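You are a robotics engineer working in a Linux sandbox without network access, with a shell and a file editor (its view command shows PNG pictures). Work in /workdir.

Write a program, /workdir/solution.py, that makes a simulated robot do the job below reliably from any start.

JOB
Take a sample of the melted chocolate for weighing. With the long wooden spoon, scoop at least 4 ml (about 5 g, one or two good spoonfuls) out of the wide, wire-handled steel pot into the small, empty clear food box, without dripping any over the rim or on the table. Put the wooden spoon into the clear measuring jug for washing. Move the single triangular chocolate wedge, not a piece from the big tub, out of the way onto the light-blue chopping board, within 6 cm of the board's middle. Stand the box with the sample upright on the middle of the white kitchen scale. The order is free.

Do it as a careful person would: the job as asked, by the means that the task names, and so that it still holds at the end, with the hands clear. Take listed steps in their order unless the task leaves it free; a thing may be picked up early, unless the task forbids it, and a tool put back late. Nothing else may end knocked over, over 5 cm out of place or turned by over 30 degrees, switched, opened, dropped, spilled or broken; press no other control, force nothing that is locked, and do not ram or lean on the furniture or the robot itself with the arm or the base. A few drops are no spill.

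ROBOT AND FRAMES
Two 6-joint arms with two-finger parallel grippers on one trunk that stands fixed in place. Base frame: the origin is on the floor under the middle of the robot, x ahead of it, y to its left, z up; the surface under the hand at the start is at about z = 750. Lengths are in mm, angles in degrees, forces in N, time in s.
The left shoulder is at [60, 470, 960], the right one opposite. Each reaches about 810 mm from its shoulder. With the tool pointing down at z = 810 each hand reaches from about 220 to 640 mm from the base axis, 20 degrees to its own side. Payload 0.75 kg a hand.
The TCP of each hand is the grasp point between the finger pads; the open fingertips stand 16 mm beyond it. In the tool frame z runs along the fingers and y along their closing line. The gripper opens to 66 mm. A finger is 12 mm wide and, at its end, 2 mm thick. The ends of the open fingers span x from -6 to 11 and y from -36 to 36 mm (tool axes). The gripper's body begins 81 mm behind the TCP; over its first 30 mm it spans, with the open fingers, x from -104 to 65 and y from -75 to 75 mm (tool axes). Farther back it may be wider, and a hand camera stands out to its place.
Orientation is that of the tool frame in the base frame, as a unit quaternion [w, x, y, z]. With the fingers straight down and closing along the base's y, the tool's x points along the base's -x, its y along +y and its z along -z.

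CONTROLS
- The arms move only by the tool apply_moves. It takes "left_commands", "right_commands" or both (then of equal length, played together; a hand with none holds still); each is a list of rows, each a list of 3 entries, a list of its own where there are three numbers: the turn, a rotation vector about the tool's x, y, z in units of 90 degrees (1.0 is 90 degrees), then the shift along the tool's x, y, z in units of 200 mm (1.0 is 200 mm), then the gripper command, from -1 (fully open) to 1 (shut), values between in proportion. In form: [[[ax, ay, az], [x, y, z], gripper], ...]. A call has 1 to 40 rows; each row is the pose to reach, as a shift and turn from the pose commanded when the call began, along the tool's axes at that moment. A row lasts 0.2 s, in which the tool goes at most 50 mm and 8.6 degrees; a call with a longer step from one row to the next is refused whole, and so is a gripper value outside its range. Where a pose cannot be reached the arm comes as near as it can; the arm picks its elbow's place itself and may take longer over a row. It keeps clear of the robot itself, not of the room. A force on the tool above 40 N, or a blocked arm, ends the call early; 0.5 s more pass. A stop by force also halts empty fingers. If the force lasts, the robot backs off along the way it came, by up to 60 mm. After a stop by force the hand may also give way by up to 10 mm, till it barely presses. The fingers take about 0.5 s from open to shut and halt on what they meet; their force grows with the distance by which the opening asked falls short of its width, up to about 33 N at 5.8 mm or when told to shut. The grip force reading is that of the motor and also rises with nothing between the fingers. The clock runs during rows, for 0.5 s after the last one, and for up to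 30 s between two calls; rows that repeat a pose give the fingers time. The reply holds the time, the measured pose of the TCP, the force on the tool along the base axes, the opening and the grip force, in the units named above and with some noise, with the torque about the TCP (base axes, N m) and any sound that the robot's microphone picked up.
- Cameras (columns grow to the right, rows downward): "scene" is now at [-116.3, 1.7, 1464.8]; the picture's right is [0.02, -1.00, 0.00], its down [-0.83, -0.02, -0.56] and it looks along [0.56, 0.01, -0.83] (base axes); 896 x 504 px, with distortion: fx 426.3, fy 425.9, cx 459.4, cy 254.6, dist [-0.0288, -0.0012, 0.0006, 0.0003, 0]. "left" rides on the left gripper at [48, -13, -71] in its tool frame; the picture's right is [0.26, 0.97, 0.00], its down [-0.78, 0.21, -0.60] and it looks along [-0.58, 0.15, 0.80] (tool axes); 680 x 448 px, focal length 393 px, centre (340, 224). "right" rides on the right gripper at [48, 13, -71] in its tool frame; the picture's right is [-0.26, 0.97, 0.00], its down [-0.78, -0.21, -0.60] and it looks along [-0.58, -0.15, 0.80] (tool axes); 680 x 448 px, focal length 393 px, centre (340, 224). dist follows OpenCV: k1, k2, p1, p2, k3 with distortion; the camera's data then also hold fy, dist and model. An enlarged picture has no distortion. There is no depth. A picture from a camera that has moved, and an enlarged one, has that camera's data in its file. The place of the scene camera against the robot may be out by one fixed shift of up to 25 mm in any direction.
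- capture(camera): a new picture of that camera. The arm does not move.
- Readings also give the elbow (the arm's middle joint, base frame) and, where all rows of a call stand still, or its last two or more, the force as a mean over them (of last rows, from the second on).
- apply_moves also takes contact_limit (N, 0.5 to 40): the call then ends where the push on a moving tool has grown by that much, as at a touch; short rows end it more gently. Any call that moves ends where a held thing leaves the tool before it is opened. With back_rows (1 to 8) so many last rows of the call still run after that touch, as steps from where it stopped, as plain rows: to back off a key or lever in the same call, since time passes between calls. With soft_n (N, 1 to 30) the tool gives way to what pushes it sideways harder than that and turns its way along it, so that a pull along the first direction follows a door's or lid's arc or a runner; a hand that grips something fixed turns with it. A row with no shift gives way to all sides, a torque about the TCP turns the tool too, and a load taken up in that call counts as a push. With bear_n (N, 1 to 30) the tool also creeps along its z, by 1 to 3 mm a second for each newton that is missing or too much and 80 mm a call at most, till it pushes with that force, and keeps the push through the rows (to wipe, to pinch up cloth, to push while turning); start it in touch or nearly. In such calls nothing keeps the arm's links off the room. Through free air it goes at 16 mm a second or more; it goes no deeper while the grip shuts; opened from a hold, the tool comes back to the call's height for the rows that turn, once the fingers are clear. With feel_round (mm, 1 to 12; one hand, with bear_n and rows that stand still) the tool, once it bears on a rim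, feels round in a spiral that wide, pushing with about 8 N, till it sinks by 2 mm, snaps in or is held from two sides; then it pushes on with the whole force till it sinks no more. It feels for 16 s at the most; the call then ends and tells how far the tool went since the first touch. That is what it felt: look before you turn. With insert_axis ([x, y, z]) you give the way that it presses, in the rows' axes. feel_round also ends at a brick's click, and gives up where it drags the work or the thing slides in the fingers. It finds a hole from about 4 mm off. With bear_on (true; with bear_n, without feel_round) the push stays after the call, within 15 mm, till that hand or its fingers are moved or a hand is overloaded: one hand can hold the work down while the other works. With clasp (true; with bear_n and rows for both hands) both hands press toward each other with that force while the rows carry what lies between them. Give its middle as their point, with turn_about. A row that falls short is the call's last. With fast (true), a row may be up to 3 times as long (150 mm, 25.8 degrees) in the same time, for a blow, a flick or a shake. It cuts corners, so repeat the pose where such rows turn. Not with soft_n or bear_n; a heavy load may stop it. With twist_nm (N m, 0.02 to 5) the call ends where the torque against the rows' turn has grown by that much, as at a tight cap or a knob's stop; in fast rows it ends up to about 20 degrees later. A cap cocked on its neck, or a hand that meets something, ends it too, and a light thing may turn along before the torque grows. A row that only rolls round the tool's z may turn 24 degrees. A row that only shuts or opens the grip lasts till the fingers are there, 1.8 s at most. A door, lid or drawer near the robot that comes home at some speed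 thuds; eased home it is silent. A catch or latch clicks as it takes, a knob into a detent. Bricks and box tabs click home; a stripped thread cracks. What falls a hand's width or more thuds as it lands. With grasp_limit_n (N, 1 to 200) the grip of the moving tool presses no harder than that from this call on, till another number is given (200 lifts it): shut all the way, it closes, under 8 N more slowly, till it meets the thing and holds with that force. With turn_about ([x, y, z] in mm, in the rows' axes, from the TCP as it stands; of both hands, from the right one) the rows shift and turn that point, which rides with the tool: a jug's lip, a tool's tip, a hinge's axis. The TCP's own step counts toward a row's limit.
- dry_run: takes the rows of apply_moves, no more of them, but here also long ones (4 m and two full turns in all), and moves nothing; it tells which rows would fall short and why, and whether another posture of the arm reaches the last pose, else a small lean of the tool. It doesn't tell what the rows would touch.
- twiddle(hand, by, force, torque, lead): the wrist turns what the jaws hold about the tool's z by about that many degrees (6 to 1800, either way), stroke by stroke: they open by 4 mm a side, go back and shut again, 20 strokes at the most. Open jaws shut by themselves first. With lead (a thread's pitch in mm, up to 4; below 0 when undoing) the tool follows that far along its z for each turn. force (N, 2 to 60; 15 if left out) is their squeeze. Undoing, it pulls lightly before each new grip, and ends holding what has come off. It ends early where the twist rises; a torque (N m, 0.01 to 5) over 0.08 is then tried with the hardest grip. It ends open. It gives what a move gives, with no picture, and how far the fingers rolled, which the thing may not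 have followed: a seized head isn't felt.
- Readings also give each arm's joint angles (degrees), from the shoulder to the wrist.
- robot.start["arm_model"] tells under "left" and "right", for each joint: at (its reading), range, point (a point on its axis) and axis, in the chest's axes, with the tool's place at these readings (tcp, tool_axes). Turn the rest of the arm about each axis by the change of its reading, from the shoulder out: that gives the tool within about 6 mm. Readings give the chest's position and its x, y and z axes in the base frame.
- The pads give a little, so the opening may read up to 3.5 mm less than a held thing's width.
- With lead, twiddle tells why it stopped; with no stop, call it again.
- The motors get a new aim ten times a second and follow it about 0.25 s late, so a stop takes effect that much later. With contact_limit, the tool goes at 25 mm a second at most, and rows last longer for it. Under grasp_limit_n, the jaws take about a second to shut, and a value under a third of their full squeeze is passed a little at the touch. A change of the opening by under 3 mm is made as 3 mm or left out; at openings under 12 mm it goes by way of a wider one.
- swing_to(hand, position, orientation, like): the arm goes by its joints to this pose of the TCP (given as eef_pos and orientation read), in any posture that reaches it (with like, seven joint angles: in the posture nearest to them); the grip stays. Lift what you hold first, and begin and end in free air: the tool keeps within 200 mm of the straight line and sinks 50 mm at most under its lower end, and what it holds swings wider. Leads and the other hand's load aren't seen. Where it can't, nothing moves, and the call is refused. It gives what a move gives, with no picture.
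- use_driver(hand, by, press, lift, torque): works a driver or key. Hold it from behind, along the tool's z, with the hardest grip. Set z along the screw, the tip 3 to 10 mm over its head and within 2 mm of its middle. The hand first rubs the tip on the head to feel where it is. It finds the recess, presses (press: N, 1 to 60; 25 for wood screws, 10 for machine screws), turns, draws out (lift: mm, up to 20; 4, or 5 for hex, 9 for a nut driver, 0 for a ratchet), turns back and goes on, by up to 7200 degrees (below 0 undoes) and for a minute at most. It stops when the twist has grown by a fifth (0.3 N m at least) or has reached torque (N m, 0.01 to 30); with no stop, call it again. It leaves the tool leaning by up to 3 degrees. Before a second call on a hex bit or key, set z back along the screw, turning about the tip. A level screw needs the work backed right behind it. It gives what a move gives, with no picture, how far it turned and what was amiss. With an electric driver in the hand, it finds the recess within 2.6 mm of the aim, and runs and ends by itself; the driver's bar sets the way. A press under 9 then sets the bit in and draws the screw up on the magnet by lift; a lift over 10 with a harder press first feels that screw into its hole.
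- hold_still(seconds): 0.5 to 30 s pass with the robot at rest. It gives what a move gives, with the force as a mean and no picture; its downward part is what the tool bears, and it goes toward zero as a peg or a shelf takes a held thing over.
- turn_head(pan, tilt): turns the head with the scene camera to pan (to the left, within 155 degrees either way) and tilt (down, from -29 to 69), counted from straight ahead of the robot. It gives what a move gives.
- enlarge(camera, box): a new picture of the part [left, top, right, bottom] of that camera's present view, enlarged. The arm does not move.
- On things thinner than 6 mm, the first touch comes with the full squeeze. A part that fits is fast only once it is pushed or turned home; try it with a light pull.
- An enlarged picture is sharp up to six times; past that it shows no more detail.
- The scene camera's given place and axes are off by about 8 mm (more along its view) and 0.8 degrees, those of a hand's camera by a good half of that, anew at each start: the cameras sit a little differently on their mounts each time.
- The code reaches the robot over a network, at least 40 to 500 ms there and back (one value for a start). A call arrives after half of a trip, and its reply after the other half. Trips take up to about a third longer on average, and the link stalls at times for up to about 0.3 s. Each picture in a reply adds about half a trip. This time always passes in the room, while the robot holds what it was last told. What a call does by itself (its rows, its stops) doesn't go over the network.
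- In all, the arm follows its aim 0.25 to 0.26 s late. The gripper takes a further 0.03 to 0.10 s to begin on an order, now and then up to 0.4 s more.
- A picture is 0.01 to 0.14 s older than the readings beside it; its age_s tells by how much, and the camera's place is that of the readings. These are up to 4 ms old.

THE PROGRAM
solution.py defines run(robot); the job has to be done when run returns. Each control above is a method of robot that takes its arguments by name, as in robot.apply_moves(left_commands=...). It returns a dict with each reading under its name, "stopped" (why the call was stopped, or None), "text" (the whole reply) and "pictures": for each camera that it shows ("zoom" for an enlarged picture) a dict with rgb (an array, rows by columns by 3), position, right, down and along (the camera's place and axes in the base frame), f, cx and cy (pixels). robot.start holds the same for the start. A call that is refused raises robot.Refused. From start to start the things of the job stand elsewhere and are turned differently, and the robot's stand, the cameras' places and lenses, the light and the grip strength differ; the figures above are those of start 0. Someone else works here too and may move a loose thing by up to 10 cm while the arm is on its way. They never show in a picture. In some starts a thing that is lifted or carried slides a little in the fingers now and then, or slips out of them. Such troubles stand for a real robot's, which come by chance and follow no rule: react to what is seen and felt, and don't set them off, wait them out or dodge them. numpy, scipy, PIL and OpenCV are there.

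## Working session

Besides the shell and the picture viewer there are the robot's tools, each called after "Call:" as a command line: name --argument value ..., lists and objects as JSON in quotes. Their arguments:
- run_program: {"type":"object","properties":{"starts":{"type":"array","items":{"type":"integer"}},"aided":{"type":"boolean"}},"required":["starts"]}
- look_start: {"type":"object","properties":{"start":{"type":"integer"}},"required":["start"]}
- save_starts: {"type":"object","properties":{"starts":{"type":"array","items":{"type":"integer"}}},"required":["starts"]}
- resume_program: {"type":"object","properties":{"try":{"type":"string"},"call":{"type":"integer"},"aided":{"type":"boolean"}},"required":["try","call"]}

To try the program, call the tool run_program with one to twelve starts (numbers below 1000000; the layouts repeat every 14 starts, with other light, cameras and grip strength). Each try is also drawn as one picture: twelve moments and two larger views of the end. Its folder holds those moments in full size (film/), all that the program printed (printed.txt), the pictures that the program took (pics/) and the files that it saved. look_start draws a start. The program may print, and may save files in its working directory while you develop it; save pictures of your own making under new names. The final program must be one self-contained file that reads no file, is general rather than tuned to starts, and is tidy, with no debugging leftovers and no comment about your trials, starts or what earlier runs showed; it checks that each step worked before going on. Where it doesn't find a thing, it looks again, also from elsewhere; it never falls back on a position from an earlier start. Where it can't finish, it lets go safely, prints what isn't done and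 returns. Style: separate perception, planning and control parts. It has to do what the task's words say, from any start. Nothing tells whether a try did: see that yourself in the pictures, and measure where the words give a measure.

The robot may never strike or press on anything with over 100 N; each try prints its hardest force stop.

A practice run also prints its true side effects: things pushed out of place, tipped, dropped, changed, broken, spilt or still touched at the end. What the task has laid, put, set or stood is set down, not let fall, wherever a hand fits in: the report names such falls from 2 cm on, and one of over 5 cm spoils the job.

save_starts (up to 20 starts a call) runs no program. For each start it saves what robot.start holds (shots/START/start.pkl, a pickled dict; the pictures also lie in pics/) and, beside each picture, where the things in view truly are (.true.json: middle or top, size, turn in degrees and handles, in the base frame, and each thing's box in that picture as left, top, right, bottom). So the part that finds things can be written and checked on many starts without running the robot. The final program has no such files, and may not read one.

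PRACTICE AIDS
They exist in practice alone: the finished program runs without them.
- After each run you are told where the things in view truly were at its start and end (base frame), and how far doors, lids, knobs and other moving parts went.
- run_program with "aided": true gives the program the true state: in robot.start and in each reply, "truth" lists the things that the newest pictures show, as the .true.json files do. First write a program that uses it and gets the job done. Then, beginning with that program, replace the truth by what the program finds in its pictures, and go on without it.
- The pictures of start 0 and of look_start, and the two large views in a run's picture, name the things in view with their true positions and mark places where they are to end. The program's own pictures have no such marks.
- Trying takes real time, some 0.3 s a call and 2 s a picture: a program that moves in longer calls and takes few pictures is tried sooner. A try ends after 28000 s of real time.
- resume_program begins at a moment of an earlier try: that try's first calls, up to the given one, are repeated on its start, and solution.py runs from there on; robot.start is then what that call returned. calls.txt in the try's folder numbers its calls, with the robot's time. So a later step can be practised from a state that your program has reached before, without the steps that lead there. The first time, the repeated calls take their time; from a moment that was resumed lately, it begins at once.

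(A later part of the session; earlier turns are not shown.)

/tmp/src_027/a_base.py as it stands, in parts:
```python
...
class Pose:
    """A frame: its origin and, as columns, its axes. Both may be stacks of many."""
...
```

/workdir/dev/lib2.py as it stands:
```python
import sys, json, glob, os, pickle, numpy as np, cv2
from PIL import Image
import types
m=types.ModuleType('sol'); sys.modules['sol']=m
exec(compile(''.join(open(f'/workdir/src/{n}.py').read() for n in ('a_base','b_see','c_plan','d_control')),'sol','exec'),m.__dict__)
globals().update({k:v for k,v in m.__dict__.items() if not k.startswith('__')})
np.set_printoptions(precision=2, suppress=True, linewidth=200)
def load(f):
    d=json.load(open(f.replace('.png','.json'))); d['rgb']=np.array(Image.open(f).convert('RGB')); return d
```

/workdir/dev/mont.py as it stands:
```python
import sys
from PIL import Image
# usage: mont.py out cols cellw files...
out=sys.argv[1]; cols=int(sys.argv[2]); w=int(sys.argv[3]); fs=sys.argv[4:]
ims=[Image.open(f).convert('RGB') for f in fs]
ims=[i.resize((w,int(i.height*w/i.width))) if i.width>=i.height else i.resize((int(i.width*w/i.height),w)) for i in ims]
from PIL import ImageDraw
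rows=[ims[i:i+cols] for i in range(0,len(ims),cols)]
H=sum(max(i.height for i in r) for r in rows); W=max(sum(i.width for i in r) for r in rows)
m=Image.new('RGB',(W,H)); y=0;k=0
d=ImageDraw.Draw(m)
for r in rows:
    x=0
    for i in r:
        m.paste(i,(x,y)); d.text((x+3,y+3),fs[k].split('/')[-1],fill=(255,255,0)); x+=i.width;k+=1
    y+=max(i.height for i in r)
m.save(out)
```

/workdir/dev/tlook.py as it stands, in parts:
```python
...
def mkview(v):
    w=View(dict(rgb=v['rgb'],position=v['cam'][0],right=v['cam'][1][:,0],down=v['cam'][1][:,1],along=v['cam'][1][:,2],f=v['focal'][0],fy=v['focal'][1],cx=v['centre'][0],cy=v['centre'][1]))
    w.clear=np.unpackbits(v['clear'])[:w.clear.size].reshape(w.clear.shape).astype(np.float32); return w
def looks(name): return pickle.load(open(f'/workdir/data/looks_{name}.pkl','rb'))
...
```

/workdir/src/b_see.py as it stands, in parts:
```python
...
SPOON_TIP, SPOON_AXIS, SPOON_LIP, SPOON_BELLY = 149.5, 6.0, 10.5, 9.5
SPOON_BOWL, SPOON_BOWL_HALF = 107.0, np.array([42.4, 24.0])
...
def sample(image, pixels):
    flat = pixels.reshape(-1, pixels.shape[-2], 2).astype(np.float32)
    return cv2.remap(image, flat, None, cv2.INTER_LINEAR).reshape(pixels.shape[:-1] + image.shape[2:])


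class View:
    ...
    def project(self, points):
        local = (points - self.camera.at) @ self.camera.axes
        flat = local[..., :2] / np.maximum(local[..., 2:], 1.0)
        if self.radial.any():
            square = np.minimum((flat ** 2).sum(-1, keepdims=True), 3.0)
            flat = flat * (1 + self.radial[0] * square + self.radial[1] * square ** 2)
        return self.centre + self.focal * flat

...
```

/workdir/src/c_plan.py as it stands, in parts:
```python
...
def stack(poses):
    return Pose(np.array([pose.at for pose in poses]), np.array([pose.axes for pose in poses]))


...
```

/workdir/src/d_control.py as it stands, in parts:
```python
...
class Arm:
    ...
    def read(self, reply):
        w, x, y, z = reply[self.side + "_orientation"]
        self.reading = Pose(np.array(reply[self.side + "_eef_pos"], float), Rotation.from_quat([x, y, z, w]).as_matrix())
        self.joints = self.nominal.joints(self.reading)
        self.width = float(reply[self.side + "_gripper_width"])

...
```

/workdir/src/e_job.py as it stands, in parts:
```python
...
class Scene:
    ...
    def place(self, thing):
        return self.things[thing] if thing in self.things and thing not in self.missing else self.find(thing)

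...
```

View /tmp/m.png

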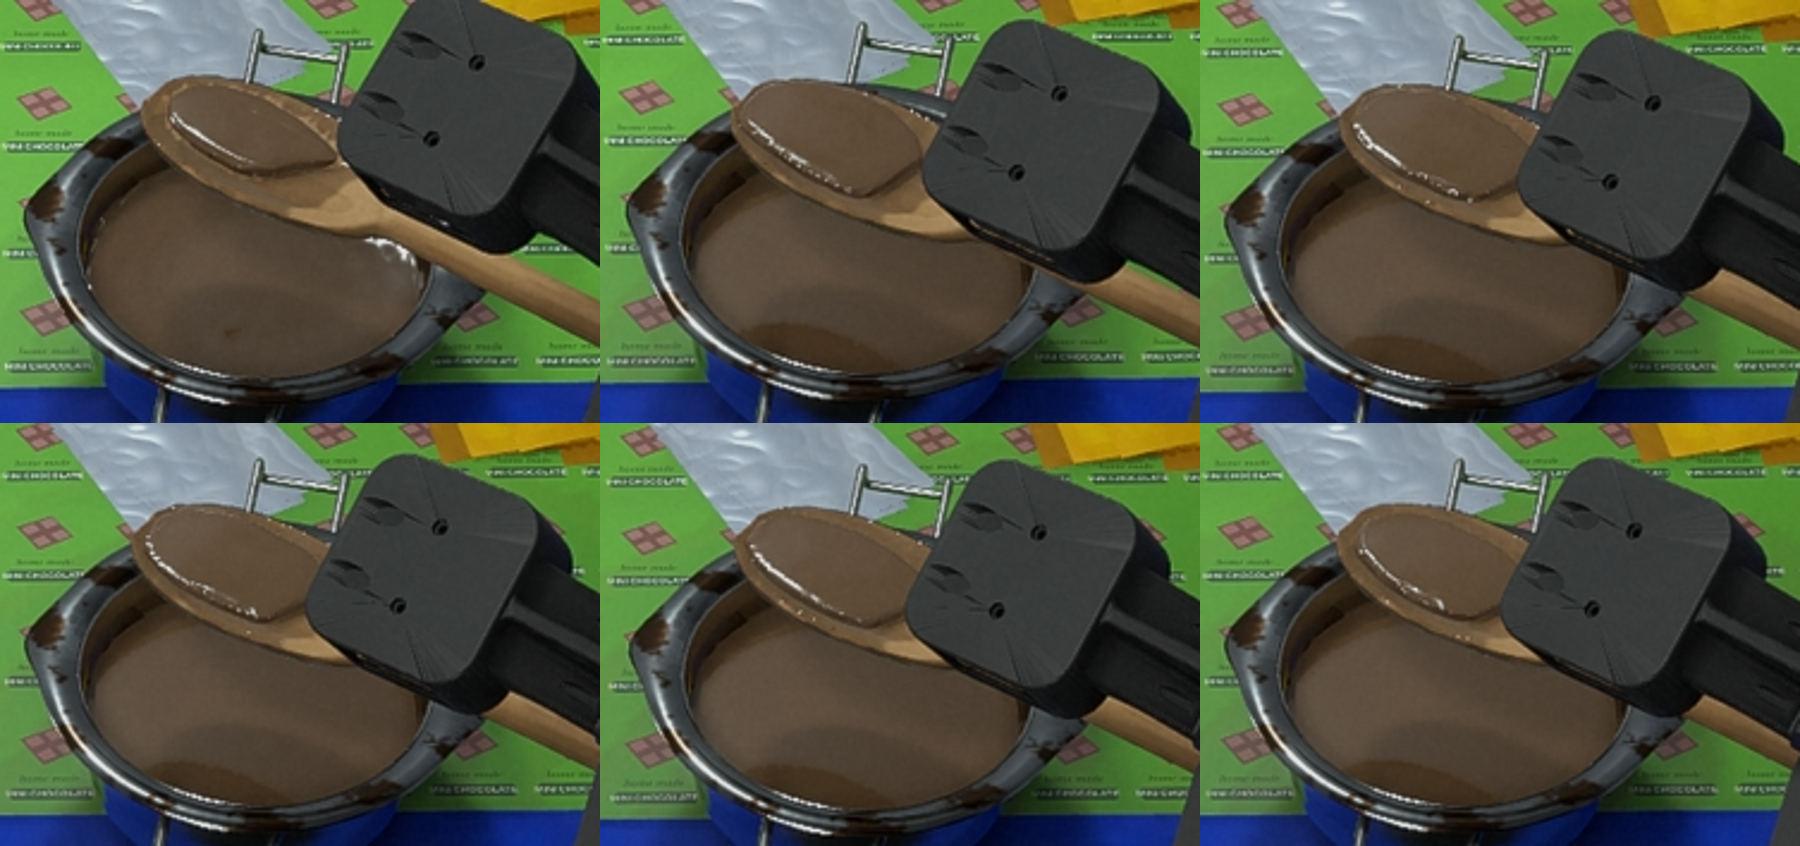

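```bash
cd /workdir; export OMP_NUM_THREADS=1; (for s in 38; do python3 dev/mklooks.py runs/030_start$s 32; done; for s in 40 42 44 45; do python3 dev/mklooks.py runs/030_start$s 4; done) > /tmp/mk1.txt 2>&1 &
(for s in 43 46 49 50 51 52 53; do python3 dev/mklooks.py runs/030_start$s 4; done) > /tmp/mk2.txt 2>&1 &
sleep 1; head -40 runs/030_start43/say.txt | cut -c1-330; awk '$1>=18 && $1<=34' runs/030_start43/log.txt | cut -c1-260; ls runs/030_start43/pics | grep png | head -60 | tr '\n' ' '
```

```text
[1 0s] mount 1.08 [-1.1 -0.5  4.1]
[3 4s] mount 1.1 [-0.9  0.5  4.6]
[10 11s] find chopping board [654.9 207.1 750. ] -4 
[11 11s] find chocolate wedge [427.5 294.3 768. ] 0 ([431.0, 293.0, 779.0], -90.0, 0)
[14 24s] align left chocolate wedge [1.13, 1.0] tool-read [-0.4 -6.4  2.4] [-1.6  0.9  0.1]
[16 27s] align left chocolate wedge [1.13, 0.93] tool-read [-0.4 -6.   2.5] [-1.9  0.9  0.3]
[18 29s] align left chocolate wedge [1.07, 1.01] tool-read [-1.1 -5.1  1.7] [-1.9  0.9  0.4]
[20 33s] took chocolate wedge w 47.8 q [23. 44. 81.  7. 82. 16.] tool in thing [ 1.4 -7.5 19.8] z [-0.47, 0.03, -0.88] ([431.0, 291.0, 779.0], -89.0, 0)
[22 38s] TROUBLE Trouble('the left arm was stopped: stopped in row 14 (left hand): the held thing left the tool; the commanded pose is now the measured one') ['move_wedge', 'put', 'travel', 'follow', 'follow_joints', 'send'] {'spoon': ([420.0, -180.0, 758.0], 0.0, 0), 'wedge': ([553.0, 221.0, 765.0], -68.0, 24), 'd box': ([461.0
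[30 48s] find chopping board [655.  207.1 750. ] -4 ([658.0, 225.0, 754.0], -93.0, 0)
[39 76s] TROUBLE Trouble('the chocolate wedge is not to be seen') ['wedge_is_placed', 'find'] {'spoon': ([420.0, -180.0, 758.0], 0.0, 0), 'wedge': ([553.0, 221.0, 765.0], -68.0, 24), 'd box': ([461.0, 125.0, 780.0], -174.0, 0), 'g jug': ([475.0, -280.0, 822.0], 0.0, 0), 'g pot': ([529.0, -50.0, 784.0], 90.0, 0)}
[42 76s] find chopping board [654.9 207.1 750. ] -4 ([658.0, 225.0, 754.0], -93.0, 0)
[51 104s] TROUBLE Trouble('the chocolate wedge is not to be seen') ['wedge_is_placed', 'find'] {'spoon': ([420.0, -180.0, 758.0], 0.0, 0), 'wedge': ([553.0, 221.0, 765.0], -68.0, 24), 'd box': ([461.0, 125.0, 780.0], -174.0, 0), 'g jug': ([475.0, -280.0, 822.0], 0.0, 0), 'g pot': ([529.0, -50.0, 784.0], 90.0, 0)}
[54 104s] find chopping board [655.  207.1 750. ] -4 ([658.0, 225.0, 754.0], -93.0, 0)
[63 132s] TROUBLE Trouble('the chocolate wedge is not to be seen') ['wedge_is_placed', 'find'] {'spoon': ([420.0, -180.0, 758.0], 0.0, 0), 'wedge': ([553.0, 221.0, 765.0], -68.0, 24), 'd box': ([461.0, 125.0, 780.0], -174.0, 0), 'g jug': ([475.0, -280.0, 822.0], 0.0, 0), 'g pot': ([529.0, -50.0, 784.0], 90.0, 0)}
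[66 132s] find chopping board [654.9 207.1 750. ] -4 ([658.0, 225.0, 754.0], -93.0, 0)
[75 160s] TROUBLE Trouble('the chocolate wedge is not to be seen') ['wedge_is_placed', 'find'] {'spoon': ([420.0, -180.0, 758.0], 0.0, 0), 'wedge': ([553.0, 221.0, 765.0], -68.0, 24), 'd box': ([461.0, 125.0, 780.0], -174.0, 0), 'g jug': ([475.0, -280.0, 822.0], 0.0, 0), 'g pot': ([529.0, -50.0, 784.0], 90.0, 0)}
[78 160s] find chopping board [654.9 207.1 750. ] -4 ([658.0, 225.0, 754.0], -93.0, 0)
[87 189s] TROUBLE Trouble('the chocolate wedge is not to be seen') ['wedge_is_placed', 'find'] {'spoon': ([420.0, -180.0, 758.0], 0.0, 0), 'wedge': ([553.0, 221.0, 765.0], -68.0, 24), 'd box': ([461.0, 125.0, 780.0], -174.0, 0), 'g jug': ([475.0, -280.0, 822.0], 0.0, 0), 'g pot': ([529.0, -50.0, 784.0], 90.0, 0)}
[93 201s] side [0.77, 0.95]
[94 201s] find wooden spoon [ 417.3 -184.5  750. ] 0 ([420.0, -180.0, 758.0], 0.0, 0)
[97 208s] align right wooden spoon [1.0, 1.26] tool-read [-6.4 -0.1 -1.2] [ 1.7  0.8 -0.8]
[101 215s] align right wooden spoon [1.16, 1.24] tool-read [-6.8 -0.5 -0.4] [ 1.6  0.6 -1. ]
[104 219s] align right wooden spoon [1.09, 1.21] tool-read [-7.5 -0.6 -0.1] [ 1.3  0.5 -1.1]
[106 221s] align right wooden spoon [1.09, 1.17] tool-read [-7.6 -0.8 -0.2] [ 1.1  0.3 -1.1]
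[110 228s] touch right [ 380.3 -180.2  768.9] tool [ 372.9 -181.1  768.8]
[113 232s] touch right [ 381.4 -182.4  768.6] tool [ 374.  -183.2  768.5]
[115 235s] took wooden spoon w 10.9 q [ 49.  31. 107. -26.  38.  67.] tool in thing [-44.    0.9  17.4] z [0.28, -0.08, -0.96] ([420.0, -181.0, 758.0], 0.0, 1)
[121 244s] look pot 1.15/0.8 1.17/0.8 surprise [ 1.2 -4.8  1.1] tip [ 27.5  -6.3 153.3] pitch 9.4 tilt 9 err [ 1.8 -0.1 -0.2] true tilt 12 hold [ 1. -0. -1. -0.  0.  0.]
[124 248s] look pot 1.09/0.9 1.15/0.9 surprise [-3.2  0.8 -1.5] tip [25.9 -0.6 66.3] pitch 36.3 tilt 36 err [ 3.1  0.7 -1.6] true tilt 37 hold [ 0. -0. -0. -0.  0. -0.]
[128 256s] look pot 1.12/0.8 1.05/0.7 surprise [ 4.6 -0.1  8.4] tip [43.8 -3.4 78.8] pitch 0.4 tilt 1 err [3.6 0.8 0.7] true tilt 6 hold [ 0. -0. -0.  4. -1. -0.]
[133 264s] look pot 1.11/0.8 1.15/0.7 surprise [-0.2 -0.1  0.5] tip [40.3 -0.2 89.5] pitch 1.1 tilt 1 err [2.7 1.  0.5] true tilt 5 hold [ 1. -0. -0.  4. -1. -0.]
[133 264s] SPOONFUL 1997
[136 270s] look box 1.21/0.7 1.00/0.7 surprise [2.5 0.9 0.5] tip [ 32.9  11.5 107.7] pitch 0.8 tilt 1 err [ 6.1  1.3 -1.2] true tilt 5 hold [ 0. -0. -0.  5. -1. -0.]
[142 290s] look box 1.15/0.7 1.13/0.7 surprise [-0.   0.4  0.3] tip [30.8 12.9 94.5] pitch 1.0 tilt 1 err [ 6.2  2.1 -1. ] true tilt 3 hold [ 0. -0. -0.  5. -1. -0.]
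[144 296s] PUDDLE 1863.0
[149 305s] look jug 1.23/0.9 0.93/0.8 surprise [-5.8  3.4  6.6] tip [ 45.5   2.7 186.2] pitch 5.9 tilt 6 err [-3.9  3.7  1.7] true tilt 8 hold [-2. -0.  0.  4. -2. -0.]
[152 310s] look jug 1.29/0.6 1.22/0.5 surprise [ 2.4 -6.8  1.1] tip [ -0.7   0.8 165.2] pitch 67.5 tilt 68 err [-4.   1.6  0.1] true tilt 69 hold [-1. -0.  0.  4. -1. -0.]
[158 327s] LEANING 1.41
[160 332s] find chopping board [654.9 207.1 750. ] -4 ([658.0, 225.0, 754.0], -93.0, 0)
19 31.0 apply_moves left rows 6 {} p [429.4, 290.3, 786.2] F [5.1, -0.4, 5.8] w 65.9 0.0  | 
20 32.6 apply_moves left rows 4 {} p [428.9, 289.8, 786.1] F [3.5, -0.8, 6.9] w 47.8 26.1  | 
21 33.9 apply_moves left rows 3 {} p [426.7, 289.8, 802.8] F [1.8, 0.0, -8.6] w 47.8 26.3  | 
22 37.7 apply_moves left rows 30 {} p [498.8, 275.5, 787.6] F [-12.9, 4.9, 0.3] w 0.0 20.5 stopped in row 14 (left hand): the held thing left the tool; the commanded pose is now the measured one | stopped in row 14 (left hand): the held thing left the tool; th
23 38.7 apply_moves left rows 2 {} p [499.0, 275.4, 787.7] F [-10.6, 5.4, 0.0] w 0.0 19.9  | 
24 40.5 apply_moves left rows 4 {} p [499.2, 275.7, 787.7] F [1.5, -0.1, 0.9] w 65.6 0.1  | 
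25 42.6 apply_moves left rows 7 {} p [510.4, 273.0, 848.5] F [-2.6, 0.0, -9.1] w 65.6 0.1  | 
26 47.0 apply_moves left rows 19 {} p [296.6, 488.4, 1079.8] F [13.5, -0.4, 6.4] w 65.6 0.2  | 
27 47.9 swing_to left rows 0 {} p [295.2, 488.4, 1079.7] F [5.5, 2.6, -2.3] w 65.6 0.1  | 
34 61.6 apply_moves left rows 21 {} p [406.0, 292.4, 1047.4] F [-15.0, 11.8, -7.3] w 65.6 0.1  | 
000_left.png 000_right.png 000_scene.png 001_left.png 003_right.png 007_scene.png 008_zoom.png 009_zoom.png 010_zoom.png 011_zoom.png 013_zoom.png 016_zoom.png 017_left.png 019_left.png 021_left.png 034_zoom.png 035_zoom.png 036_zoom.png 038_zoom.png 039_zoom.png 040_zoom.png 043_left.png 047_right.png 050_zoom.png 051_zoom.png 052_zoom.png 054_zoom.png 055_zoom.png 056_zoom.png 059_left.png 063_right.png 066_zoom.png 067_zoom.png 068_zoom.png 070_zoom.png 071_zoom.png 072_zoom.png 075_left.png 079_right.png 081_zoom.png 082_zoom.png 083_zoom.png 085_zoom.png 086_zoom.png 087_zoom.png 089_left.png 093_right.png 096_zoom.png 097_zoom.png 098_zoom.png 099_zoom.png 101_zoom.png 102_zoom.png 104_left.png 108_right.png 110_zoom.png 111_zoom.png 114_zoom.png 115_left.png 116_zoom.png 
```

```bash
cd /workdir; python3 dev/mont.py /tmp/m.png 3 640 runs/030_start43/pics/{021_left,034_zoom,038_zoom,039_zoom,043_left,016_zoom}.png
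```

```text
(no output)
```

View /tmp/m.png

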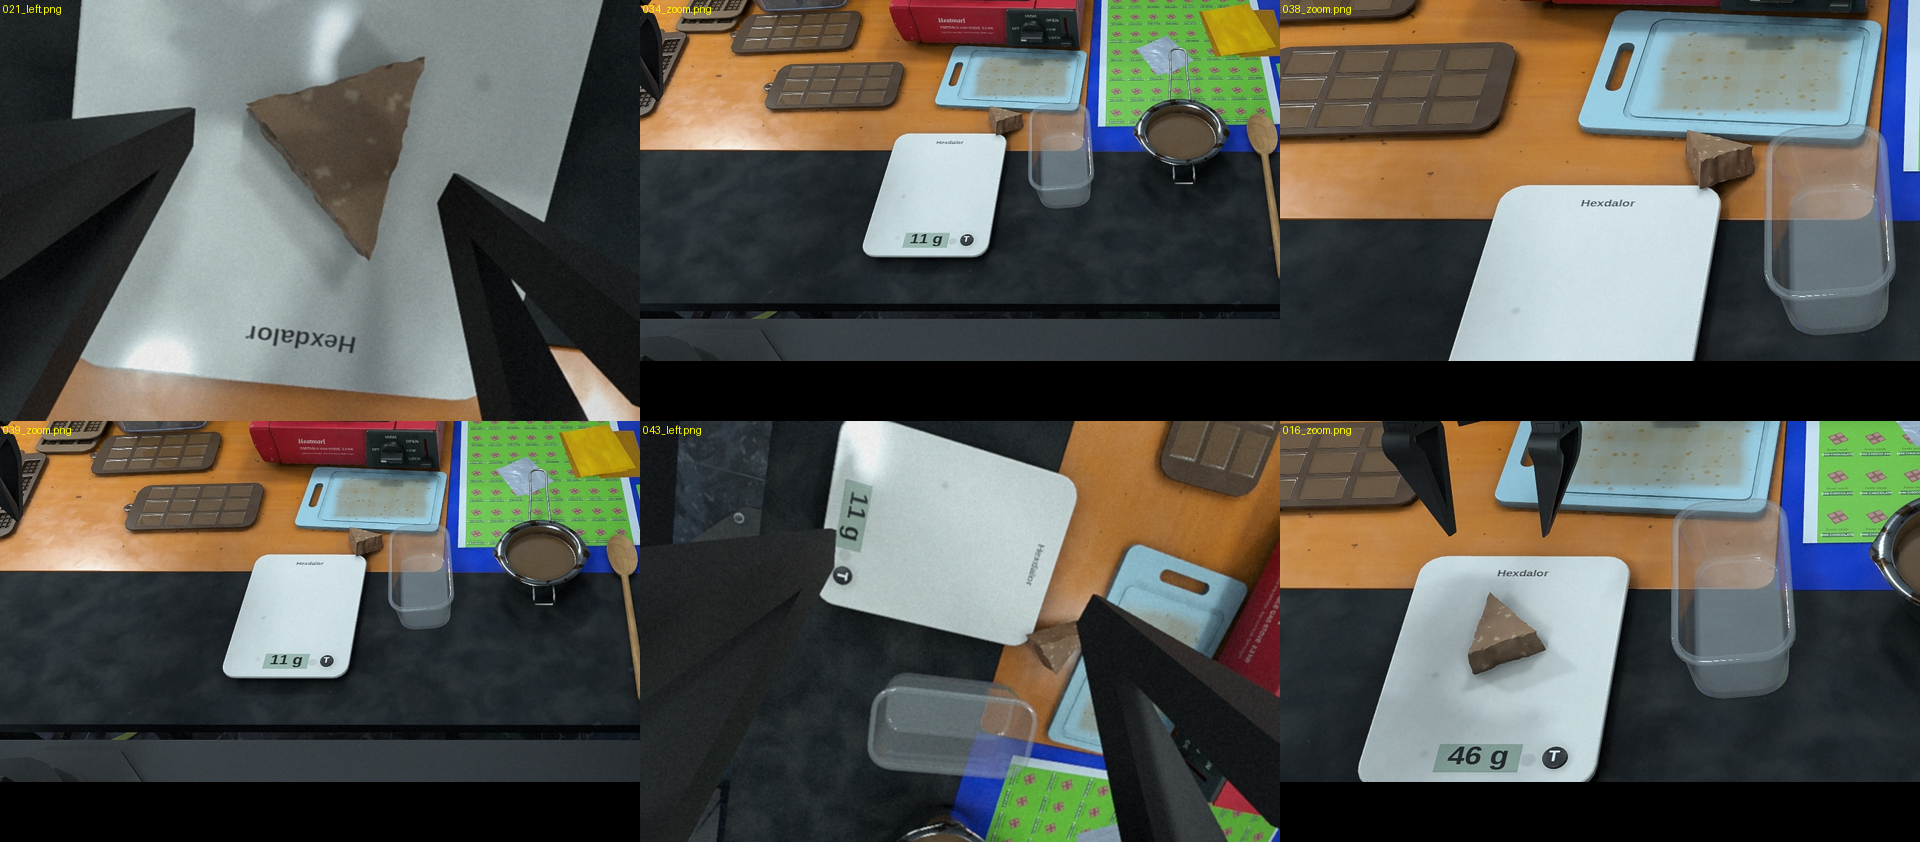

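```bash
cd /workdir; grep -H -E "left the tool|is not in the" runs/*/say.txt | sed -e 's/runs\///; s/\/say.txt//; s/the commanded pose is now the measured one//; s/TROUBLE Trouble//' | cut -c1-360 | awk -F: '!seen[$1]++'; ls -d runs/0* | wc -l; for s in 49 53; do grep -A12 "took wooden" runs/030_start$s/say.txt | grep -E "took|TROUBLE|find|look" | head -8 | cut -c1-250; done; cat /tmp/mk1.txt /tmp/mk2.txt
```

```text
021_start25:[199 343s] ('the right arm was stopped: stopped in row 8 (right hand): the held thing left the tool; ') ['add_spoonful', 'scoop', 'guide', 'follow', 'follow_joints', 'send'] {'spoon': ([346.0, -90.0, 804.0], 40.0, 17), 'wedge': ([593.0, 205.0, 769.0], -106.0, 0), 'd box': ([361.0, 132.0, 780.0], -14.0, 0), 'g jug': ([349.0, -295.0, 822.0], 9.0, 0
027_start28:[54 99s] ('the right arm was stopped: stopped in row 12 (right hand): the held thing left the tool; ') ['add_spoonful', 'take_spoon', 'reach', 'follow', 'follow_joints', 'send'] {'spoon': ([337.0, -261.0, 758.0], 2.0, 0), 'wedge': ([599.0, 159.0, 769.0], -88.0, 0), 'd box': ([350.0, 72.0, 780.0], 175.0, 0), 'g jug': ([366.0, -355.0, 822.0], 0.0, 
027_start34:[50 92s] ('the wooden spoon is not in the right hand') ['add_spoonful', 'take_spoon', 'take', 'check_hold'] {'spoon': ([257.0, -72.0, 758.0], -100.0, 0), 'wedge': ([593.0, 206.0, 769.0], -107.0, 0), 'd box': ([390.0, 107.0, 780.0], 176.0, 0), 'g jug': ([425.0, -280.0, 822.0], 0.0, 0), 'g pot': ([479.0, -50.0, 784.0], 90.0, 0)}
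027_start36:[18 37s] ('the chocolate wedge is not in the left hand') ['move_wedge', 'take', 'check_hold'] {'spoon': ([420.0, -180.0, 758.0], 0.0, 0), 'wedge': ([456.0, 319.0, 779.0], -137.0, 0), 'd box': ([397.0, 98.0, 780.0], 3.0, 0), 'g jug': ([415.0, -290.0, 822.0], 172.0, 0), 'g pot': ([529.0, -50.0, 784.0], 90.0, 0)}
028_start28:[57 100s] ('the right arm was stopped: stopped in row 10 (right hand): the held thing left the tool; ') ['add_spoonful', 'take_spoon', 'reach', 'follow', 'follow_joints', 'send'] {'spoon': ([349.0, -249.0, 758.0], 2.0, 13), 'wedge': ([597.0, 165.0, 769.0], -91.0, 0), 'd box': ([350.0, 72.0, 780.0], 175.0, 0), 'g jug': ([366.0, -355.0, 822.0], 0.0
028_start29:[61 101s] ('the right arm was stopped: stopped in row 12 (right hand): the held thing left the tool; ') ['add_spoonful', 'take_spoon', 'reach', 'follow', 'follow_joints', 'send'] {'spoon': ([397.0, -192.0, 758.0], 1.0, 0), 'wedge': ([649.0, 227.0, 769.0], 62.0, 0), 'd box': ([461.0, 125.0, 780.0], -174.0, 0), 'g jug': ([475.0, -280.0, 822.0], 0.0
030_start43:[22 38s] ('the left arm was stopped: stopped in row 14 (left hand): the held thing left the tool; ') ['move_wedge', 'put', 'travel', 'follow', 'follow_joints', 'send'] {'spoon': ([420.0, -180.0, 758.0], 0.0, 0), 'wedge': ([553.0, 221.0, 765.0], -68.0, 24), 'd box': ([461.0, 125.0, 780.0], -174.0, 0), 'g jug': ([475.0, -280.0, 822.0], 0.0, 0), 'g 
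030_start49:[57 95s] ('the right arm was stopped: stopped in row 14 (right hand): the held thing left the tool; ') ['add_spoonful', 'take_spoon', 'reach', 'follow', 'follow_joints', 'send'] {'spoon': ([300.0, -161.0, 758.0], -89.0, 13), 'wedge': ([599.0, 226.0, 769.0], 30.0, 0), 'd box': ([384.0, 112.0, 780.0], 165.0, 0), 'g jug': ([425.0, -280.0, 822.0], 0.
030_start53:[59 97s] ('the right arm was stopped: stopped in row 6 (right hand): the held thing left the tool; ') ['add_spoonful', 'take_spoon', 'reach', 'follow', 'follow_joints', 'send'] {'spoon': ([364.0, -192.0, 758.0], 2.0, 0), 'wedge': ([603.0, 222.0, 769.0], 28.0, 0), 'd box': ([361.0, 132.0, 780.0], -14.0, 0), 'g jug': ([349.0, -295.0, 822.0], 9.0, 0
78
[56 91s] took wooden spoon w 10.6 q [ 62.  32. 105. -17.  48. 156.] tool in thing [-41.8  -0.9  17. ] z [0.14, 0.09, -0.99] ([290.0, -183.0, 758.0], -87.0, 0)
[57 95s] TROUBLE Trouble('the right arm was stopped: stopped in row 14 (right hand): the held thing left the tool; the commanded pose is now the measured one') ['add_spoonful', 'take_spoon', 'reach', 'follow', 'follow_joints', 'send'] {'spoon': ([300
[63 102s] find wooden spoon [ 304.8 -163.7  750. ] -88 ([300.0, -161.0, 758.0], -89.0, 13)
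[84 142s] took wooden spoon w 11.0 q [ 60.  36.  96. -12.  54. 151.] tool in thing [-41.8  -0.9  17.3] z [0.14, 0.09, -0.99] ([302.0, -161.0, 758.0], -90.0, 13)
[91 157s] look pot 1.06/0.8 1.15/0.7 surprise [ -2.8   7.2 -17.6] tip [ 36.3   5.5 148.7] pitch 12.7 tilt 13 err [ 4.1 -2.4 -0.4] true tilt 14 hold [-2.  0.  1. -1.  5. -0.]
[94 160s] look pot 1.14/0.9 1.13/0.7 surprise [0.1 1.2 0.4] tip [31.6  1.4 73. ] pitch 35.5 tilt 36 err [ 4.6 -2.  -1.5] true tilt 36 hold [-2.  0.  1. -1.  5. -0.]
[98 169s] look pot 1.17/0.7 0.96/0.6 surprise [ 2.  -0.8  1.9] tip [43.8 -2.8 74.7] pitch 2.0 tilt 2 err [ 4.4 -0.8 -0.1] true tilt 4 hold [-3.  0.  1.  0.  4. -0.]
[103 177s] look pot 1.13/0.7 1.17/0.7 surprise [ 0.3  0.  -0.7] tip [42.8  0.1 93.5] pitch 0.9 tilt 1 err [ 4.9 -1.3 -0.2] true tilt 4 hold [-3.  0.  1.  1.  4. -0.]
[58 95s] took wooden spoon w 11.2 q [ 60.  31. 109. -32.  52.  81.] tool in thing [-60.    2.6  17.1] z [0.28, -0.25, -0.93] ([370.0, -184.0, 758.0], 1.0, 1)
[59 97s] TROUBLE Trouble('the right arm was stopped: stopped in row 6 (right hand): the held thing left the tool; the commanded pose is now the measured one') ['add_spoonful', 'take_spoon', 'reach', 'follow', 'follow_joints', 'send'] {'spoon': ([364.
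[67 107s] find wooden spoon [ 355.4 -184.7  750. ] 2 ([364.0, -192.0, 758.0], 2.0, 0)
[88 147s] took wooden spoon w 9.9 q [37. 50. 70. -1. 81. 38.] tool in thing [56.5  1.5 15.6] z [-0.26, -0.17, -0.95] ([363.0, -194.0, 758.0], 2.0, 1)
[100 165s] find wooden spoon [ 356.4 -141.9  750. ] -21 ([365.0, -149.0, 758.0], -22.0, 0)
[123 199s] took wooden spoon w 10.7 q [ 58.  32. 106. -27.  40. 103.] tool in thing [-44.   -0.9  17.5] z [0.28, 0.08, -0.96] ([368.0, -147.0, 758.0], -23.0, 1)
[128 209s] look pot 1.23/0.9 1.16/0.7 surprise [ -6.9  -4.9 -19.8] tip [ 26.9  -1.  147.5] pitch 13.8 tilt 14 err [-2.4  0.2  0.1] true tilt 14 hold [ 2. -0. -0. -4.  6.  1.]
[131 212s] look pot 1.17/0.9 1.13/0.7 surprise [ 0.2 -0.5 -0.5] tip [30.9 -0.7 70.7] pitch 35.7 tilt 36 err [-1.3  0.3 -0.5] true tilt 36 hold [ 2. -0. -0. -4.  6.  1.]
```

```bash
cd /workdir; sleep 120; cat /tmp/mk1.txt /tmp/mk2.txt; cat dev/showbowl2.py | head -40; cat dev/ed.py build.sh
```

```text
diverged enough
/workdir/runs/030_start38 32
diverged enough
/workdir/runs/030_start40 4
diverged enough
/workdir/runs/030_start42 4
diverged enough
/workdir/runs/030_start44 4
diverged enough
/workdir/runs/030_start45 4
Trouble: the left arm was stopped: stopped in row 14 (left hand): the held thing left the tool; the commanded pose is now the measured one
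Trouble: the chocolate wedge is not to be seen
Trouble: the chocolate wedge is not to be seen
Trouble: the chocolate wedge is not to be seen
Trouble: the chocolate wedge is not to be seen
Trouble: the chocolate wedge is not to be seen
diverged enough
/workdir/runs/030_start43 4
diverged enough
/workdir/runs/030_start46 4
Trouble: the right arm was stopped: stopped in row 14 (right hand): the held thing left the tool; the commanded pose is now the measured one
diverged enough
/workdir/runs/030_start49 4
diverged enough
/workdir/runs/030_start50 4
diverged enough
/workdir/runs/030_start51 4
diverged enough
/workdir/runs/030_start52 4
Trouble: the right arm was stopped: stopped in row 6 (right hand): the held thing left the tool; the commanded pose is now the measured one
diverged enough
/workdir/runs/030_start53 4
exec(open('/workdir/dev/tlook.py').read().split("if __name__")[0])
ims=[]
for name,k,g in (('028_start29',3,5),('027_start34',3,7),('028_start28',3,8),('028_start32',3,8),('028_start35',3,8),('028_start30',3,9),('028_start31',3,9),('028_start39',3,9),('027_start33',3,9),('028_start36',22,8)):
    r=looks(name)[k]; v=mkview(r['views'][0]); sp=Pose(*r['after'])
    y,x=np.mgrid[-30:30:.3,50:158:.3]; px=v.project(sp.place(np.dstack([x,y,np.full(x.shape,8.)]))); im=sample(v.rgb,px)
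    rd=im[...,0]-im[...,2]; bowl=np.hypot((x-107)/42.4,y/24)<.9; wood=max(np.median(rd[(x<75)&(x>55)&(abs(y)<4)]),np.percentile(rd[bowl],90))
    a=np.clip(im*1.2,0,255).astype(np.uint8); cv2.putText(a,f'{name[-2:]} {g}g {spoonful_area(v,sp)}',(4,16),0,.55,(255,255,0),2)
    b=cv2.applyColorMap(np.clip(rd/wood*255,0,255).astype(np.uint8),cv2.COLORMAP_JET)[...,::-1]; ims.append(np.vstack([a,b]))
    print(name,g,[int((bowl&(rd<t*wood)).sum()*.09) for t in (.5,.55,.6,.65,.7)],np.round(np.median(rd[np.hypot(x-115,y)<10])/wood,2),[spoonful_area(mkview(q['views'][0]),Pose(*q['after'])) for q in looks(name)[k-1:k+2]])
Image.fromarray(np.vstack([np.hstack(ims[i:i+5]) for i in range(0,len(ims),5)])).save('/tmp/m.png')
def sub(f,*pairs):
    f='/workdir/'+f; s=open(f).read()
    for a,b in pairs:
        assert s.count(a)==1,(f,a,s.count(a)); s=s.replace(a,b)
    open(f,'w').write(s)
def between(f,a,b,new):
    f='/workdir/'+f; s=open(f).read(); i=s.index(a); j=s.index(b,i); open(f,'w').write(s[:i]+new+s[j:])
#!/bin/bash
cd /workdir; cat src/a_base.py src/b_see.py src/c_plan.py src/d_control.py src/e_job.py > solution.py
for h in "$@"; do cat dev/$h.py >> solution.py; done
python3 -m py_compile solution.py
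```

```bash
cd /workdir; export OMP_NUM_THREADS=1; cat dev/tlook.py | head -20; cat > dev/twood.py <<'E'
exec(open('/workdir/dev/tlook.py').read().split("if __name__")[0])
import glob
def parts(v,sp):
    def rud(x,y):
        red,_,blue=sample(v.rgb,v.project(sp.place(np.stack([x,y,np.full(x.shape,8.)],-1)))).T; return red-blue
    x,y=np.mgrid[-140:SPOON_TIP,-24:25].reshape(2,-1)
    bowl=np.hypot((x-SPOON_BOWL-3)/SPOON_BOWL_HALF[0],y/SPOON_BOWL_HALF[1])<.9; handle=(x<75)&(np.abs(y)<4)
    return rud(x[bowl],y[bowl]),rud(x[handle],y[handle])
for f in sorted(glob.glob('/workdir/data/looks_0[23]*.pkl')):
    name=f.split('looks_')[1][:-4]; L=looks(name)
    if name<'027' or len(L)<4: continue
    b0,h0=parts(mkview(L[0]['views'][0]),Pose(*L[0]['after']))
    for k in ([3] if name not in('030_start38','029_start38') else range(3,min(len(L),32),4)):
        b,h=parts(mkview(L[k]['views'][0]),Pose(*L[k]['after']))
        area=lambda w:int(((.1*w<b)&(b<.62*w)).sum())
        cur=max(np.percentile(h,88),np.percentile(b,90))
        print(name,k,'clean bowl50/80 %3.0f %3.0f'%tuple(np.percentile(b0,[50,80])),'h88 %3.0f'%np.percentile(h0,88),'| now h88 %3.0f h97 %3.0f b90 %3.0f b50 %3.0f'%(*np.percentile(h,[88,97]),*np.percentile(b,[90,50])),'| areas cur',area(cur),'clean',area(np.percentile(b0,50)),'h97',area(np.percentile(h,97)*.96))
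E
./build.sh; python3 dev/twood.py
```

```text
exec(open('/workdir/dev/lib2.py').read()); import time
def mkview(v):
    w=View(dict(rgb=v['rgb'],position=v['cam'][0],right=v['cam'][1][:,0],down=v['cam'][1][:,1],along=v['cam'][1][:,2],f=v['focal'][0],fy=v['focal'][1],cx=v['centre'][0],cy=v['centre'][1]))
    w.clear=np.unpackbits(v['clear'])[:w.clear.size].reshape(w.clear.shape).astype(np.float32); return w
def looks(name): return pickle.load(open(f'/workdir/data/looks_{name}.pkl','rb'))
tip=lambda p:p.point(SPOON_TIP,0,6)
tilt=lambda p:np.degrees(np.arccos(p.axes[2,2]))
def slipped(sp,tool,slide,roll,pitch):
    along=sp.axes[:,0]; n=unit(np.cross(along,tool.axes[:,1])); g=sp.point((tool.point(0,0,12)-sp.at)@along,0,6); pv=Pose(g,np.stack([along,np.cross(n,along),n],1))
    sg=np.sign(n@sp.axes[:,2])
    return pv@Pose(np.array([slide,0,0.]),attitude(0,sg*pitch,roll))@pv.inverse()@sp
if __name__=='__main__':
  for name in sys.argv[1:]:
    for k,r in enumerate(looks(name)):
        if len(r['views'])<2: continue
        vs=[mkview(v) for v in r['views']]; tool=Pose(*r['tool']); b=Pose(*r['before']); a=Pose(*r['after']); out=f"{name[-7:]} {k} true tilt {r['truth']['tilt']}"
        for sp in ((6,5,5,5,4,2),(12,6,6,12,20,3)):
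            t0=time.time(); ss=held_spoon(vs,b,tool,sp)
            out+=f" | {time.time()-t0:.1f}s "+' '.join(f"{s.score:.2f}/{s.seen:.2f} t{tilt(s.pose):.0f} d{np.linalg.norm(tip(s.pose)-tip(a)):.0f}" for s in ss)
        print(out,flush=True)
027_start28 3 clean bowl50/80  82  85 h88  71 | now h88  65 h97  75 b90  73 b50  39 | areas cur 1949 clean 2072 h97 1926
027_start33 3 clean bowl50/80  73  75 h88  76 | now h88  75 h97  77 b90  58 b50  39 | areas cur 2084 clean 2059 h97 2068
027_start34 3 clean bowl50/80  79  82 h88  79 | now h88  79 h97  81 b90  78 b50  42 | areas cur 1634 clean 1624 h97 1610
027_start36 3 clean bowl50/80  63  66 h88  69 | now h88  -1 h97  45 b90  64 b50  46 | areas cur 612 clean 602 h97 90
028_start28 3 clean bowl50/80  84  87 h88  84 | now h88  75 h97  76 b90  74 b50  40 | areas cur 1890 clean 2040 h97 1861
028_start29 3 clean bowl50/80  68  70 h88  72 | now h88  71 h97  73 b90  57 b50  36 | areas cur 1655 clean 1591 h97 1624
028_start30 3 clean bowl50/80  74  77 h88  73 | now h88  74 h97  76 b90  70 b50  40 | areas cur 1956 clean 1958 h97 1947
028_start31 3 clean bowl50/80  65  67 h88  63 | now h88  58 h97  63 b90  43 b50  30 | areas cur 2047 clean 2200 h97 2100
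028_start32 3 clean bowl50/80  73  75 h88  72 | now h88  72 h97  74 b90  66 b50  40 | areas cur 1860 clean 1864 h97 1840
028_start35 3 clean bowl50/80  80  82 h88  84 | now h88  83 h97  85 b90  78 b50  41 | areas cur 1988 clean 1951 h97 1970
028_start36 3 clean bowl50/80  64  67 h88  68 | now h88  68 h97  69 b90  58 b50  47 | areas cur 249 clean 192 h97 206
028_start39 3 clean bowl50/80  69  73 h88  71 | now h88  64 h97  65 b90  63 b50  34 | areas cur 1880 clean 1968 h97 1861
029_start29 3 clean bowl50/80  68  70 h88  71 | now h88  70 h97  71 b90  61 b50  34 | areas cur 2112 clean 2094 h97 2095
029_start36 3 clean bowl50/80  64  67 h88  68 | now h88  67 h97  68 b90  64 b50  48 | areas cur 13 clean 1 h97 6
029_start37 3 clean bowl50/80  62  64 h88  64 | now h88  63 h97  64 b90  60 b50  30 | areas cur 1841 clean 1827 h97 1820
029_start38 3 clean bowl50/80  71  73 h88  73 | now h88  65 h97  67 b90  49 b50  36 | areas cur 2026 clean 2141 h97 2004
029_start41 3 clean bowl50/80  62  64 h88  62 | now h88  63 h97  65 b90  48 b50  31 | areas cur 2140 clean 2123 h97 2137
029_start47 3 clean bowl50/80  73  76 h88  75 | now h88  73 h97  75 b90  70 b50  37 | areas cur 1967 clean 1960 h97 1948
029_start48 3 clean bowl50/80  56  58 h88  57 | now h88  56 h97  58 b90  55 b50  28 | areas cur 1945 clean 1941 h97 1937
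030_start38 3 clean bowl50/80  71  74 h88  73 | now h88  70 h97  73 b90  57 b50  39 | areas cur 1526 clean 1547 h97 1504
030_start38 7 clean bowl50/80  71  74 h88  73 | now h88  58 h97  65 b90  50 b50  38 | areas cur 674 clean 1923 h97 1402
030_start38 11 clean bowl50/80  71  74 h88  73 | now h88  58 h97  63 b90  46 b50  38 | areas cur 699 clean 1879 h97 913
030_start38 15 clean bowl50/80  71  74 h88  73 | now h88  57 h97  62 b90  46 b50  37 | areas cur 643 clean 1844 h97 847
030_start38 19 clean bowl50/80  71  74 h88  73 | now h88  56 h97  62 b90  46 b50  36 | areas cur 584 clean 1795 h97 1008
030_start38 23 clean bowl50/80  71  74 h88  73 | now h88  54 h97  61 b90  47 b50  36 | areas cur 316 clean 1675 h97 892
030_start38 27 clean bowl50/80  71  74 h88  73 | now h88  55 h97  61 b90  43 b50  36 | areas cur 403 clean 1772 h97 730
030_start38 31 clean bowl50/80  71  74 h88  73 | now h88  55 h97  60 b90  42 b50  35 | areas cur 375 clean 1698 h97 882
030_start40 3 clean bowl50/80  66  68 h88  62 | now h88  68 h97  71 b90  63 b50  33 | areas cur 2003 clean 1972 h97 2001
030_start42 3 clean bowl50/80  67  71 h88  65 | now h88  59 h97  63 b90  62 b50  34 | areas cur 1922 clean 2026 h97 1901
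030_start43 3 clean bowl50/80  64  66 h88  67 | now h88  66 h97  67 b90  63 b50  31 | areas cur 1997 clean 1966 h97 1973
030_start44 3 clean bowl50/80  57  60 h88  56 | now h88  58 h97  60 b90  50 b50  29 | areas cur 1924 clean 1922 h97 1925
030_start45 3 clean bowl50/80  70  72 h88  65 | now h88  59 h97  66 b90  47 b50  34 | areas cur 2092 clean 2262 h97 2158
030_start46 3 clean bowl50/80  60  62 h88  60 | now h88  59 h97  61 b90  48 b50  27 | areas cur 2010 clean 2040 h97 2008
030_start49 3 clean bowl50/80  76  79 h88  78 | now h88  77 h97  80 b90  76 b50  42 | areas cur 1865 clean 1856 h97 1868
030_start50 3 clean bowl50/80  85  88 h88  87 | now h88  86 h97  87 b90  84 b50  46 | areas cur 1992 clean 1977 h97 1962
030_start51 3 clean bowl50/80  71  74 h88  71 | now h88  70 h97  71 b90  67 b50  38 | areas cur 1899 clean 1916 h97 1883
030_start52 3 clean bowl50/80  54  56 h88  55 | now h88  55 h97  56 b90  37 b50  24 | areas cur 2283 clean 2263 h97 2256
030_start53 3 clean bowl50/80  69  72 h88  76 | now h88  71 h97  73 b90  68 b50  35 | areas cur 1837 clean 1798 h97 1818
```

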